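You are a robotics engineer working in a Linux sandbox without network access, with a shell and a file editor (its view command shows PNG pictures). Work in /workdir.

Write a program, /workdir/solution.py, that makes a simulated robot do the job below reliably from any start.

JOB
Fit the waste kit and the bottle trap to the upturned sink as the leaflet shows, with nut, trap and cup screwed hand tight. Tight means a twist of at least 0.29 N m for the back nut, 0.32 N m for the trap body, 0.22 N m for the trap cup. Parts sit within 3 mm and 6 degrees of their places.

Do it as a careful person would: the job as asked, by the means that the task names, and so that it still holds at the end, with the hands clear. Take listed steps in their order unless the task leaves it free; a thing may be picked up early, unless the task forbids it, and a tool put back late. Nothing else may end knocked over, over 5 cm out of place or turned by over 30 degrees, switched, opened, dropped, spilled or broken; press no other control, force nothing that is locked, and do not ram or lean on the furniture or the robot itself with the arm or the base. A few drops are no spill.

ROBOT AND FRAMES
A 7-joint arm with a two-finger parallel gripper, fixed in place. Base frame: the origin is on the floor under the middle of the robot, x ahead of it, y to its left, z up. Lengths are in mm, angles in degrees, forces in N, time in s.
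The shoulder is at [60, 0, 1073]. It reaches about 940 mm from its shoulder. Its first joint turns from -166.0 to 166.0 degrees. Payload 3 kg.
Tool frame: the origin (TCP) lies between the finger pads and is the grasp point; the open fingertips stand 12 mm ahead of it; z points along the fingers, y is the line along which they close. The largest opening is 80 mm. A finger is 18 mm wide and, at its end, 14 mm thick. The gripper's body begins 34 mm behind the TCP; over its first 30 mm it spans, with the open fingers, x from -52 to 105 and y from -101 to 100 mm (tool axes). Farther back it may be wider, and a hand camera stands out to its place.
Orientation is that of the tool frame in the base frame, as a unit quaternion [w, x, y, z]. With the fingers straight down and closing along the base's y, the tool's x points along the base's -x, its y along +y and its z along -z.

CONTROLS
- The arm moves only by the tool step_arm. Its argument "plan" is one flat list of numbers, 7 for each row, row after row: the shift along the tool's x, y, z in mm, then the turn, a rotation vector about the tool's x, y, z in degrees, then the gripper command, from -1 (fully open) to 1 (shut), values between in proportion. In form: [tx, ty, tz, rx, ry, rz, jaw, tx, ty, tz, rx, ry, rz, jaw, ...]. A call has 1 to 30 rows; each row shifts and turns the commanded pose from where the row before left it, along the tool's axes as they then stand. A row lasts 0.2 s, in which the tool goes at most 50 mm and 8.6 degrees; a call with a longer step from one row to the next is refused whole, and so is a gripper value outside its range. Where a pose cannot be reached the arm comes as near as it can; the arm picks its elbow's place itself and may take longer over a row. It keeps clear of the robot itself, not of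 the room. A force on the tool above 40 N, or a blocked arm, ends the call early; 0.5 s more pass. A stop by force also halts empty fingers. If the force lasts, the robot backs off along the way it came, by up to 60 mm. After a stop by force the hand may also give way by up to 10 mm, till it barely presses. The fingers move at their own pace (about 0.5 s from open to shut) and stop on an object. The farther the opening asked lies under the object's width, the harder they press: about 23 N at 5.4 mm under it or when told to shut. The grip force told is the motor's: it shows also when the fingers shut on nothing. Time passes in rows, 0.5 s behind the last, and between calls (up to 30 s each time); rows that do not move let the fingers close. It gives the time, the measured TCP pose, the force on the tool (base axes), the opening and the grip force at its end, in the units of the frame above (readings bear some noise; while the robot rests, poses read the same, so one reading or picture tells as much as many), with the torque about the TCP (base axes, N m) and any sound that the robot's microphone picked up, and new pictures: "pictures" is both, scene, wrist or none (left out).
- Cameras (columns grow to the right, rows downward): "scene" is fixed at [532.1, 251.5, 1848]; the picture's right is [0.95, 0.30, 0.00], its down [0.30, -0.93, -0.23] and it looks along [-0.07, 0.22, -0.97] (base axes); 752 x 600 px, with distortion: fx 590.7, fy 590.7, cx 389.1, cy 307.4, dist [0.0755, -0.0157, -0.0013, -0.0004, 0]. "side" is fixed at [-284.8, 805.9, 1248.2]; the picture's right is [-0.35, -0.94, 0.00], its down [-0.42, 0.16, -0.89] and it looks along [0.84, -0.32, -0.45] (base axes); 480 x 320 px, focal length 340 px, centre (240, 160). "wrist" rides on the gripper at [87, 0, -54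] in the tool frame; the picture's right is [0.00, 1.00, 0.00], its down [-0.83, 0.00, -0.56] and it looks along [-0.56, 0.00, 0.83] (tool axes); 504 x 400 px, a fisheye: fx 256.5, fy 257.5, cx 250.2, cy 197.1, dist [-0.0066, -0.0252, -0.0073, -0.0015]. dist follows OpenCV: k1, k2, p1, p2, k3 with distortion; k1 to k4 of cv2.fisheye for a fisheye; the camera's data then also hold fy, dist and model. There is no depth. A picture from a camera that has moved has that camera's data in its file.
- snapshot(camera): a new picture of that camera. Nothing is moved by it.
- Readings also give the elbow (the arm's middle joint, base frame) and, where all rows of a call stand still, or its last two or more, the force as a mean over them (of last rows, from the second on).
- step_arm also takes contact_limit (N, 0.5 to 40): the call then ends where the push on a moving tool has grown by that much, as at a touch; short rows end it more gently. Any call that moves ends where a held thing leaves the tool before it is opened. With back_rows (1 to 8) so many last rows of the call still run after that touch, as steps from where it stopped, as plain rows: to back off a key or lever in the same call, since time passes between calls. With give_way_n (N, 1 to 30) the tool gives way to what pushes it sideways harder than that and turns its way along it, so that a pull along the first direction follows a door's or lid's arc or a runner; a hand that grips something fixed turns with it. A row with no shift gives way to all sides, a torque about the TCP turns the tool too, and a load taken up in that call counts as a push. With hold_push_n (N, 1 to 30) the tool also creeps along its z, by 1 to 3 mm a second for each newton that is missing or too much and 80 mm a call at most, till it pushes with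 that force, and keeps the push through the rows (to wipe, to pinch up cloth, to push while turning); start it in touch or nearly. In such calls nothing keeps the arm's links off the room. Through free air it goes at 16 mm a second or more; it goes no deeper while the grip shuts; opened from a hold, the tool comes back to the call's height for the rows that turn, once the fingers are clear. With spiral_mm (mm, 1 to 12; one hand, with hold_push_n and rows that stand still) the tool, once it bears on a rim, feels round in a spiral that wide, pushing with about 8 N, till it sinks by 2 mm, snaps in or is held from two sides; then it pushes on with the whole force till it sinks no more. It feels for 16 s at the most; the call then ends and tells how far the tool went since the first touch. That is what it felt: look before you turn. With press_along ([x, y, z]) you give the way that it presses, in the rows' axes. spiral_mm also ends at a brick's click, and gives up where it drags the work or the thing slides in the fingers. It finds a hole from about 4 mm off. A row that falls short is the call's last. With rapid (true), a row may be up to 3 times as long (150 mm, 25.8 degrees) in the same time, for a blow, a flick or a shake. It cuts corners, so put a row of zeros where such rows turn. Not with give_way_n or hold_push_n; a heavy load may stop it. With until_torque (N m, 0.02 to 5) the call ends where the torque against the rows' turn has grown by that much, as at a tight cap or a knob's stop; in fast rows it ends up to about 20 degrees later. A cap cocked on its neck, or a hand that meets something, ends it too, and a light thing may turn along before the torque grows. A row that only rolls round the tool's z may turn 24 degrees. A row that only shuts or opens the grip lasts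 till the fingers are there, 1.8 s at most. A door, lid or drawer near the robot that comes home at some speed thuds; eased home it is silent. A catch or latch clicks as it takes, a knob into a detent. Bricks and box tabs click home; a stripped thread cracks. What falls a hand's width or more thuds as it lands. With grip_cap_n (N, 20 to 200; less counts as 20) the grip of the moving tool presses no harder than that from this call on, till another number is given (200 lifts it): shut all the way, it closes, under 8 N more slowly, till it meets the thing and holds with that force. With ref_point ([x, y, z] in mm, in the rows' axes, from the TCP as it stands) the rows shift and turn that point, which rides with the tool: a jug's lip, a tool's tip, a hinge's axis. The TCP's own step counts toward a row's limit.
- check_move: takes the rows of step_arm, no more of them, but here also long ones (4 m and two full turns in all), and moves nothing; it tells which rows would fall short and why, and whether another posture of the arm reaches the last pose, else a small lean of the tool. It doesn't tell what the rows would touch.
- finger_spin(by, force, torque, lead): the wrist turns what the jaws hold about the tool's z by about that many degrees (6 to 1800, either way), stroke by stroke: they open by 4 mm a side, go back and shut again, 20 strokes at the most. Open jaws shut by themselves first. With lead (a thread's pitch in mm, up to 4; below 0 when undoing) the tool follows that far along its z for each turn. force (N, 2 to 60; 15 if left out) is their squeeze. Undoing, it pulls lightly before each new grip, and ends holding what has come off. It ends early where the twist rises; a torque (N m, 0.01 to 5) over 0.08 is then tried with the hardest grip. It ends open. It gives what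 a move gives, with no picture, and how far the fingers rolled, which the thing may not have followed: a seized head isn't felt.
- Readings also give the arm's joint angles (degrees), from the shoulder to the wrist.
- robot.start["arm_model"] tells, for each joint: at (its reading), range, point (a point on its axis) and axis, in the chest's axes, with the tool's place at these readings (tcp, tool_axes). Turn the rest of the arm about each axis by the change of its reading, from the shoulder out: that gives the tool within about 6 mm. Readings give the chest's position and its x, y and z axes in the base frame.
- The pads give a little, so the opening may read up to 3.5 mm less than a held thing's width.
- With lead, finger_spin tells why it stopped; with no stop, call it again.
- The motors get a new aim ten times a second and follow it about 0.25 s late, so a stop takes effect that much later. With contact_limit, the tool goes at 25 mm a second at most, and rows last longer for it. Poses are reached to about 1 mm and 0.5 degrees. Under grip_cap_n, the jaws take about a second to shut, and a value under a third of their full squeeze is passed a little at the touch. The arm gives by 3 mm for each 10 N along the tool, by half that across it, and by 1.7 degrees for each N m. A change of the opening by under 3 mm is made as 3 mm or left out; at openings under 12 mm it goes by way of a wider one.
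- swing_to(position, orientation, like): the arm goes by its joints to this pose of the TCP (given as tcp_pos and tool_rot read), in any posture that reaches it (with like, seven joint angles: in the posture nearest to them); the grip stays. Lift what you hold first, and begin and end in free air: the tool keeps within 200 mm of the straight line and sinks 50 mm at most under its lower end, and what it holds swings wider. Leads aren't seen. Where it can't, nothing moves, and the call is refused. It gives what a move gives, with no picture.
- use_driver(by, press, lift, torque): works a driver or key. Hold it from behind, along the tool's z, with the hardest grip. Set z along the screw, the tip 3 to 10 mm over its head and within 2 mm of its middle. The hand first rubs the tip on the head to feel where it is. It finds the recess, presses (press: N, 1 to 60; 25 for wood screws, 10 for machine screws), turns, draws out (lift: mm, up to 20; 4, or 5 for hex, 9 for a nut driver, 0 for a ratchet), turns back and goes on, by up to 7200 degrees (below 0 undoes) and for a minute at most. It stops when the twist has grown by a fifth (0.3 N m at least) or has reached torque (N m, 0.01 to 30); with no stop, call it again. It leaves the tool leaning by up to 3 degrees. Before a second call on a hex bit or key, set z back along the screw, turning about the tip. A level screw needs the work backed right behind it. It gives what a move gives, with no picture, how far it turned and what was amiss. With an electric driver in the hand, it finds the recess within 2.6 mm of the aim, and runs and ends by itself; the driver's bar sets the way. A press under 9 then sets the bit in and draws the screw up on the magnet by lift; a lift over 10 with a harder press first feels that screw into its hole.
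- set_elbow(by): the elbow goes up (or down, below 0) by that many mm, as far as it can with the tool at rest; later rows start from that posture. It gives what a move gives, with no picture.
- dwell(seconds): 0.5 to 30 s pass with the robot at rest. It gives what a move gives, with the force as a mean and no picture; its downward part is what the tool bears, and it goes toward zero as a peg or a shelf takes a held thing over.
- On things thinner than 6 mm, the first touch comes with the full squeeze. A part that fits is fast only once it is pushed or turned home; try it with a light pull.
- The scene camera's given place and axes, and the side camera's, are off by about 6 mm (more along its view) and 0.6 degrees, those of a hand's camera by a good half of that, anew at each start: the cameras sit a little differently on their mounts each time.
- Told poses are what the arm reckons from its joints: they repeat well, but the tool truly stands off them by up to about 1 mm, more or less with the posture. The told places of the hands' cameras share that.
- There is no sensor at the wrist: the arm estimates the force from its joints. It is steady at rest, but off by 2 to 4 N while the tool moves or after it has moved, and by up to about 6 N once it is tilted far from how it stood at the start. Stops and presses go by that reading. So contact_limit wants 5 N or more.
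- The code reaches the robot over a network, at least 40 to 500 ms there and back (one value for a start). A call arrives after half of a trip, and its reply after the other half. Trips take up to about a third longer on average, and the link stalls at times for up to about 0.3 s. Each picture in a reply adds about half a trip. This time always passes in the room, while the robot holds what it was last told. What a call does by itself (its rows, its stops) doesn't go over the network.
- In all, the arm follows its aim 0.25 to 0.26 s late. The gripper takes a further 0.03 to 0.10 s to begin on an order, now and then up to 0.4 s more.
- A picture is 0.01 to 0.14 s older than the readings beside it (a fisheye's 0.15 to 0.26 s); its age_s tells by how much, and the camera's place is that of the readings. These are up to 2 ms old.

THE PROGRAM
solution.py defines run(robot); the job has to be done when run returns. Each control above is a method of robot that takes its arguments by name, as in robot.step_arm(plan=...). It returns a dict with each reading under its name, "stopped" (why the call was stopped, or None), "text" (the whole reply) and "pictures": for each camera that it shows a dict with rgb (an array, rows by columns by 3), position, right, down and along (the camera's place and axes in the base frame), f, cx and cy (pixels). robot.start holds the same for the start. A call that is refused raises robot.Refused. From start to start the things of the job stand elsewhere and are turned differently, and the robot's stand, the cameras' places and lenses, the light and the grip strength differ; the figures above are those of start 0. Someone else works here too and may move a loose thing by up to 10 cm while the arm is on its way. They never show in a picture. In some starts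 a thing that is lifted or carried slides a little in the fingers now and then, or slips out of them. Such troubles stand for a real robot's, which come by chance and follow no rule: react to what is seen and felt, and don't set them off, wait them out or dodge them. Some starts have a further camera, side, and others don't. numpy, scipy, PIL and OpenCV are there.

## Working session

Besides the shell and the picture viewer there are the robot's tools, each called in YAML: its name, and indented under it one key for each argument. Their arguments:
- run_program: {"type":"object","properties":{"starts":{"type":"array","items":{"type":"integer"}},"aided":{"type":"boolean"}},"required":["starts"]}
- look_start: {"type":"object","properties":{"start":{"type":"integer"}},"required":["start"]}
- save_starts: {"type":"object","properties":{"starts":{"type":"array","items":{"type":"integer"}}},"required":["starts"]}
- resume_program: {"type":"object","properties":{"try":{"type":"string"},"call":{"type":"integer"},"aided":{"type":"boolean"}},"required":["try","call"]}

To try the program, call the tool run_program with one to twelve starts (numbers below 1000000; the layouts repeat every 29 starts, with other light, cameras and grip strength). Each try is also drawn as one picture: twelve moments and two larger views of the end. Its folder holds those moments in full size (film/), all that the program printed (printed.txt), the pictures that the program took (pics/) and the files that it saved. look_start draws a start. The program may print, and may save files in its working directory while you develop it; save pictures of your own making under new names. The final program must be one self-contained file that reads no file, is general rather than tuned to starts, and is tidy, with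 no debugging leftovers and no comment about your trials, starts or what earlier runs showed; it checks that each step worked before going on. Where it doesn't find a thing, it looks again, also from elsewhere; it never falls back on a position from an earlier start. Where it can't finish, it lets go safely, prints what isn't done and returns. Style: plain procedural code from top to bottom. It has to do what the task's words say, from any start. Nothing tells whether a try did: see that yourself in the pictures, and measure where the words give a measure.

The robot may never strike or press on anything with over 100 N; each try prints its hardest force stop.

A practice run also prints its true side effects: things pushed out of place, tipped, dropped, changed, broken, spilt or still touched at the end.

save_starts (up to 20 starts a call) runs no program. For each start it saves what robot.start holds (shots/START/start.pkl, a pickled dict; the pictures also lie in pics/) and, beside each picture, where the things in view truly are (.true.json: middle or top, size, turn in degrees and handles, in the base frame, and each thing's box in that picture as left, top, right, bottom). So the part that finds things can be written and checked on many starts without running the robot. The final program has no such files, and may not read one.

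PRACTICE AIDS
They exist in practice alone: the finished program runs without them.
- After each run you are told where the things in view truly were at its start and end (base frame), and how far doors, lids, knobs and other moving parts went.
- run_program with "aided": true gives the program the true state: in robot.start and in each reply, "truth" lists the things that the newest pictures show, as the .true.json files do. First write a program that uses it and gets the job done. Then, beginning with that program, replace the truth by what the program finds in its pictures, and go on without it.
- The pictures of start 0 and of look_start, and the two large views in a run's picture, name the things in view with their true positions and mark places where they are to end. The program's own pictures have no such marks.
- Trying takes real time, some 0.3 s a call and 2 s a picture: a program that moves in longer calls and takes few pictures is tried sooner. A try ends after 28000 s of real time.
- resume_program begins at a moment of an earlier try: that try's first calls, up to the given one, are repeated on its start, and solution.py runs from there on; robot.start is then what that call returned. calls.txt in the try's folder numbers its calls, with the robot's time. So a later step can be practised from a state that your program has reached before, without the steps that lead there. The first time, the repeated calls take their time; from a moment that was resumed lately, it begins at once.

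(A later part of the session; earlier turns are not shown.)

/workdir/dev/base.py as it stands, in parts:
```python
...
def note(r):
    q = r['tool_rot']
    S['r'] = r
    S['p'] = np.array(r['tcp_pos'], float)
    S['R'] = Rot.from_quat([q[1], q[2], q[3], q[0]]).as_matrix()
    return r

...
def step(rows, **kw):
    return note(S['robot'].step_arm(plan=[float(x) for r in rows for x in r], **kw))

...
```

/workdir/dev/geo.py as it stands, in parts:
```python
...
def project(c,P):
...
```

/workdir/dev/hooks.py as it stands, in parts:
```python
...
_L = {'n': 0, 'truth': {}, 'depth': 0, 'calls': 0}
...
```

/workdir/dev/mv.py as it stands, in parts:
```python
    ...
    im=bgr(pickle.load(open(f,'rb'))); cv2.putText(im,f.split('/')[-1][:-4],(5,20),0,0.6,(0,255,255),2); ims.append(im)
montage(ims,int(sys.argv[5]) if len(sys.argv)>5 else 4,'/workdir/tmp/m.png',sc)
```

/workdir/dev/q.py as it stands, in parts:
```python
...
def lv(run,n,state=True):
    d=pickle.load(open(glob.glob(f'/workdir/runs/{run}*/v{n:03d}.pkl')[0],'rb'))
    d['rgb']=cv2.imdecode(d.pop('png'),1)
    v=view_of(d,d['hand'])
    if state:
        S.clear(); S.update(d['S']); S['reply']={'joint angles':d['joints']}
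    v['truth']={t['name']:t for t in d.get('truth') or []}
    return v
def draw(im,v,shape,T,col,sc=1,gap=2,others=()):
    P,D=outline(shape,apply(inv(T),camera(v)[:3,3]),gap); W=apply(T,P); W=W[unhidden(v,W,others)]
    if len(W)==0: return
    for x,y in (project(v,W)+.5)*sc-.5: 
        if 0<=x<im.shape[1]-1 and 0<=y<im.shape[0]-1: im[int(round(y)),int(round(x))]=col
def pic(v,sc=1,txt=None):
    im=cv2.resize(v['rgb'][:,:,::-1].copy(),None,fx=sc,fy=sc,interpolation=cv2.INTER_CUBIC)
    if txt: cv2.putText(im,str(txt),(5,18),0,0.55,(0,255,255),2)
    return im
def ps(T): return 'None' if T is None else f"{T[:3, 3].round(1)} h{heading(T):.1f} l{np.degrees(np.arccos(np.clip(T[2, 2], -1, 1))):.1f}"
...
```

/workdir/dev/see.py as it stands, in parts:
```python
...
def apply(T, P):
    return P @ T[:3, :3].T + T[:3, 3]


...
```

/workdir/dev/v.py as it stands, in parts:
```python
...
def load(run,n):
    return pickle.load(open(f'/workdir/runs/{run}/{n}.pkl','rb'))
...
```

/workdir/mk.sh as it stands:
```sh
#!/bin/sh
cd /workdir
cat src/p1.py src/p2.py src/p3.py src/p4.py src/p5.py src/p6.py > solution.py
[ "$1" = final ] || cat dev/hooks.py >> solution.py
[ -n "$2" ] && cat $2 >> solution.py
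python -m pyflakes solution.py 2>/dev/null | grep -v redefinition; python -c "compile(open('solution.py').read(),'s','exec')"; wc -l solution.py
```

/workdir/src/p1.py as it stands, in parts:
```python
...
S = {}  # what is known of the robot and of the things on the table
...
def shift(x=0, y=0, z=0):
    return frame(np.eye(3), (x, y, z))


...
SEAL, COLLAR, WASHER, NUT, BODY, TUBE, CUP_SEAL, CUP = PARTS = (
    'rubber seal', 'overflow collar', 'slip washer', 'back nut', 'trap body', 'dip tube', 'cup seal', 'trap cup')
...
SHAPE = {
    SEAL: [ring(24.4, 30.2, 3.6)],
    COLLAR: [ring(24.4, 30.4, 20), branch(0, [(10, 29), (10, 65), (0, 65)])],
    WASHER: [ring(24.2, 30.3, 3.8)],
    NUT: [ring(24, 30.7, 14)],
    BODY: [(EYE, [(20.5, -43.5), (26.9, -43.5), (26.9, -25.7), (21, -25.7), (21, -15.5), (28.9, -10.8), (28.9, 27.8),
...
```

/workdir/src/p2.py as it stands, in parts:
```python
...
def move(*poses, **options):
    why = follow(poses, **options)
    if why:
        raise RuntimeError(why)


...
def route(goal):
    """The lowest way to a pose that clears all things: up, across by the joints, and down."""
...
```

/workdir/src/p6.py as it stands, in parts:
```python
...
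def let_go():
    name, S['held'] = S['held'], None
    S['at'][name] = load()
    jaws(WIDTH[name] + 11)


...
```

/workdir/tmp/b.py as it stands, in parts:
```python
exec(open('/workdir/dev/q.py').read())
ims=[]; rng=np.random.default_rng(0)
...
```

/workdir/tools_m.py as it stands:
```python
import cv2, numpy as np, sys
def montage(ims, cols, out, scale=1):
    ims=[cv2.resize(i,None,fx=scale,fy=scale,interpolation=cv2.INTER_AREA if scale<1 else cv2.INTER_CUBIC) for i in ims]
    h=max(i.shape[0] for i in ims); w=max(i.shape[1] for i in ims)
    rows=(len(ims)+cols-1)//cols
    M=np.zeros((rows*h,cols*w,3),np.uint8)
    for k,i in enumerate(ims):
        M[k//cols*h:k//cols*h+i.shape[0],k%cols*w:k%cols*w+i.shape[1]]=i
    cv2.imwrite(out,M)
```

run_program:
  starts: [115,116,120,121]
  aided: true

```text
start 115: the program ran to its end; ended at 1179 s after 400 calls; force stops 0; side effects: none; picture: runs/025_start115/film.png
truly, at the start (base frame, mm): rubber seal middle [290.0, 587.0, 762.0], turned -45.0 degrees; overflow collar middle [252.0, 787.0, 762.0], turned -110.0 degrees; slip washer middle [361.0, 658.0, 762.0], turned -45.0 degrees; dip tube middle [851.0, 281.0, 789.0], turned 68.0 degrees; cup seal middle [651.0, 226.0, 762.0], turned -45.0 degrees; back nut middle [214.0, 534.0, 759.0], turned -138.0 degrees; trap body middle [754.0, 60.0, 776.0], turned 31.0 degrees; trap cup middle [744.0, 194.0, 777.0], turned -148.0 degrees; upturned sink middle [533.0, 471.0, 835.0], turned -45.0 degrees; sink kit board middle [509.0, 453.0, 750.0], turned -45.0 degrees
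truly, at the end (base frame, mm): rubber seal middle [529.0, 475.0, 861.0], turned -165.0 degrees; overflow collar middle [542.0, 463.0, 873.0], turned -46.0 degrees; slip washer middle [530.0, 475.0, 885.0], turned 106.0 degrees; dip tube middle [529.0, 475.0, 974.0], turned -176.0 degrees; cup seal middle [529.0, 475.0, 980.0], turned 12.0 degrees; back nut middle [529.0, 475.0, 894.0], turned 56.0 degrees; trap body middle [540.0, 464.0, 946.0], turned -45.0 degrees; trap cup middle [529.0, 475.0, 1007.0], turned -27.0 degrees
slip washer: stopped in row 5: the held thing left the tool; the commanded pose is now the measured one

start 116: the program ran to its end; ended at 1239 s after 412 calls; force stops 0; side effects: none; picture: runs/025_start116/film.png
truly, at the start (base frame, mm): rubber seal middle [254.0, 693.0, 762.0], turned -45.0 degrees; overflow collar middle [185.0, 622.0, 762.0], turned 120.0 degrees; slip washer middle [325.0, 764.0, 762.0], turned -45.0 degrees; dip tube middle [793.0, 285.0, 789.0], turned 2.0 degrees; cup seal middle [615.0, 333.0, 762.0], turned -45.0 degrees; back nut middle [322.0, 480.0, 758.0], turned 58.0 degrees; trap body middle [722.0, 459.0, 780.0], turned -138.0 degrees; trap cup middle [708.0, 176.0, 777.0], turned 0.0 degrees
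truly, at the end (base frame, mm): rubber seal middle [492.0, 576.0, 861.0], turned 17.0 degrees; overflow collar middle [505.0, 563.0, 873.0], turned -45.0 degrees; slip washer middle [491.0, 576.0, 885.0], turned 16.0 degrees; dip tube middle [492.0, 575.0, 974.0], turned 63.0 degrees; cup seal middle [492.0, 576.0, 980.0], turned 14.0 degrees; back nut middle [492.0, 576.0, 894.0], turned -79.0 degrees; trap body middle [504.0, 565.0, 946.0], turned -44.0 degrees; trap cup middle [492.0, 576.0, 1007.0], turned -18.0 degrees
trap body: stopped in row 4: the held thing left the tool; the commanded pose is now the measured one
trap cup: the trap cup is no longer where it was

start 120: the program ran to its end; ended at 1425 s after 453 calls; force stops 0; side effects: none; picture: runs/025_start120/film.png
truly, at the start (base frame, mm): rubber seal middle [255.0, 622.0, 762.0], turned -45.0 degrees; overflow collar middle [225.0, 771.0, 762.0], turned 33.0 degrees; slip washer middle [325.0, 693.0, 762.0], turned -45.0 degrees; dip tube middle [542.0, 216.0, 789.0], turned 64.0 degrees; cup seal middle [615.0, 262.0, 762.0], turned -45.0 degrees; back nut middle [123.0, 694.0, 759.0], turned -5.0 degrees; trap body middle [832.0, 268.0, 779.0], turned -158.0 degrees; trap cup middle [718.0, 288.0, 777.0], turned 44.0 degrees; upturned sink middle [497.0, 507.0, 835.0], turned -45.0 degrees; sink kit board middle [474.0, 488.0, 750.0], turned -45.0 degrees
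truly, at the end (base frame, mm): rubber seal middle [495.0, 509.0, 861.0], turned 15.0 degrees; overflow collar middle [508.0, 496.0, 873.0], turned -45.0 degrees; slip washer middle [495.0, 508.0, 885.0], turned -162.0 degrees; dip tube middle [542.0, 216.0, 789.0], turned 64.0 degrees; cup seal middle [615.0, 262.0, 762.0], turned -45.0 degrees; back nut middle [495.0, 509.0, 894.0], turned -15.0 degrees; trap body middle [734.0, 490.0, 772.0], turned 122.0 degrees; trap cup middle [718.0, 288.0, 777.0], turned 44.0 degrees; upturned sink middle [498.0, 506.0, 835.0], turned -45.0 degrees; sink kit board middle [474.0, 488.0, 750.0], turned -45.0 degrees; sink leaflet middle [796.0, 651.0, 873.0], turned -60.0 degrees
trap body: stopped in row 4: the held thing left the tool; the commanded pose is now the measured one
trap body: the trap body cannot be grasped where it lies
trap body: the trap body cannot be grasped where it lies
trap body: the trap body cannot be grasped where it lies
trap body: the trap body cannot be grasped where it lies
trap body: the trap body cannot be grasped where it lies
trap body: the trap body cannot be grasped where it lies
Stopped: the trap body could not be fitted. Not fitted: trap body, dip tube, cup seal, trap cup

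start 121: the program ran to its end; ended at 1611 s after 507 calls; force stops 0; side effects: none; picture: runs/025_start121/film.png
truly, at the start (base frame, mm): rubber seal middle [184.0, 622.0, 762.0], turned -45.0 degrees; overflow collar middle [141.0, 810.0, 762.0], turned 114.0 degrees; slip washer middle [255.0, 693.0, 762.0], turned -45.0 degrees; dip tube middle [742.0, 368.0, 789.0], turned 133.0 degrees; cup seal middle [544.0, 262.0, 762.0], turned -45.0 degrees; back nut middle [39.0, 657.0, 759.0], turned 128.0 degrees; trap body middle [808.0, 255.0, 776.0], turned -53.0 degrees; trap cup middle [667.0, 210.0, 777.0], turned 61.0 degrees; upturned sink middle [427.0, 507.0, 835.0], turned -45.0 degrees; sink kit board middle [403.0, 488.0, 750.0], turned -45.0 degrees
truly, at the end (base frame, mm): rubber seal middle [432.0, 501.0, 861.0], turned 14.0 degrees; overflow collar middle [444.0, 488.0, 873.0], turned -45.0 degrees; slip washer middle [432.0, 501.0, 885.0], turned -167.0 degrees; dip tube middle [433.0, 501.0, 974.0], turned -160.0 degrees; cup seal middle [428.0, 504.0, 987.0], turned 46.0 degrees; back nut middle [432.0, 502.0, 894.0], turned -180.0 degrees; trap body middle [448.0, 501.0, 946.0], turned -2.0 degrees; trap cup middle [666.0, 210.0, 777.0], turned 60.0 degrees; upturned sink middle [435.0, 499.0, 835.0], turned -45.0 degrees
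cup seal: the cup seal is not to be found
cup seal: the cup seal is not to be found
cup seal: the cup seal is not to be found
Stopped: the cup seal could not be fitted. Not fitted: cup seal, trap cup
```

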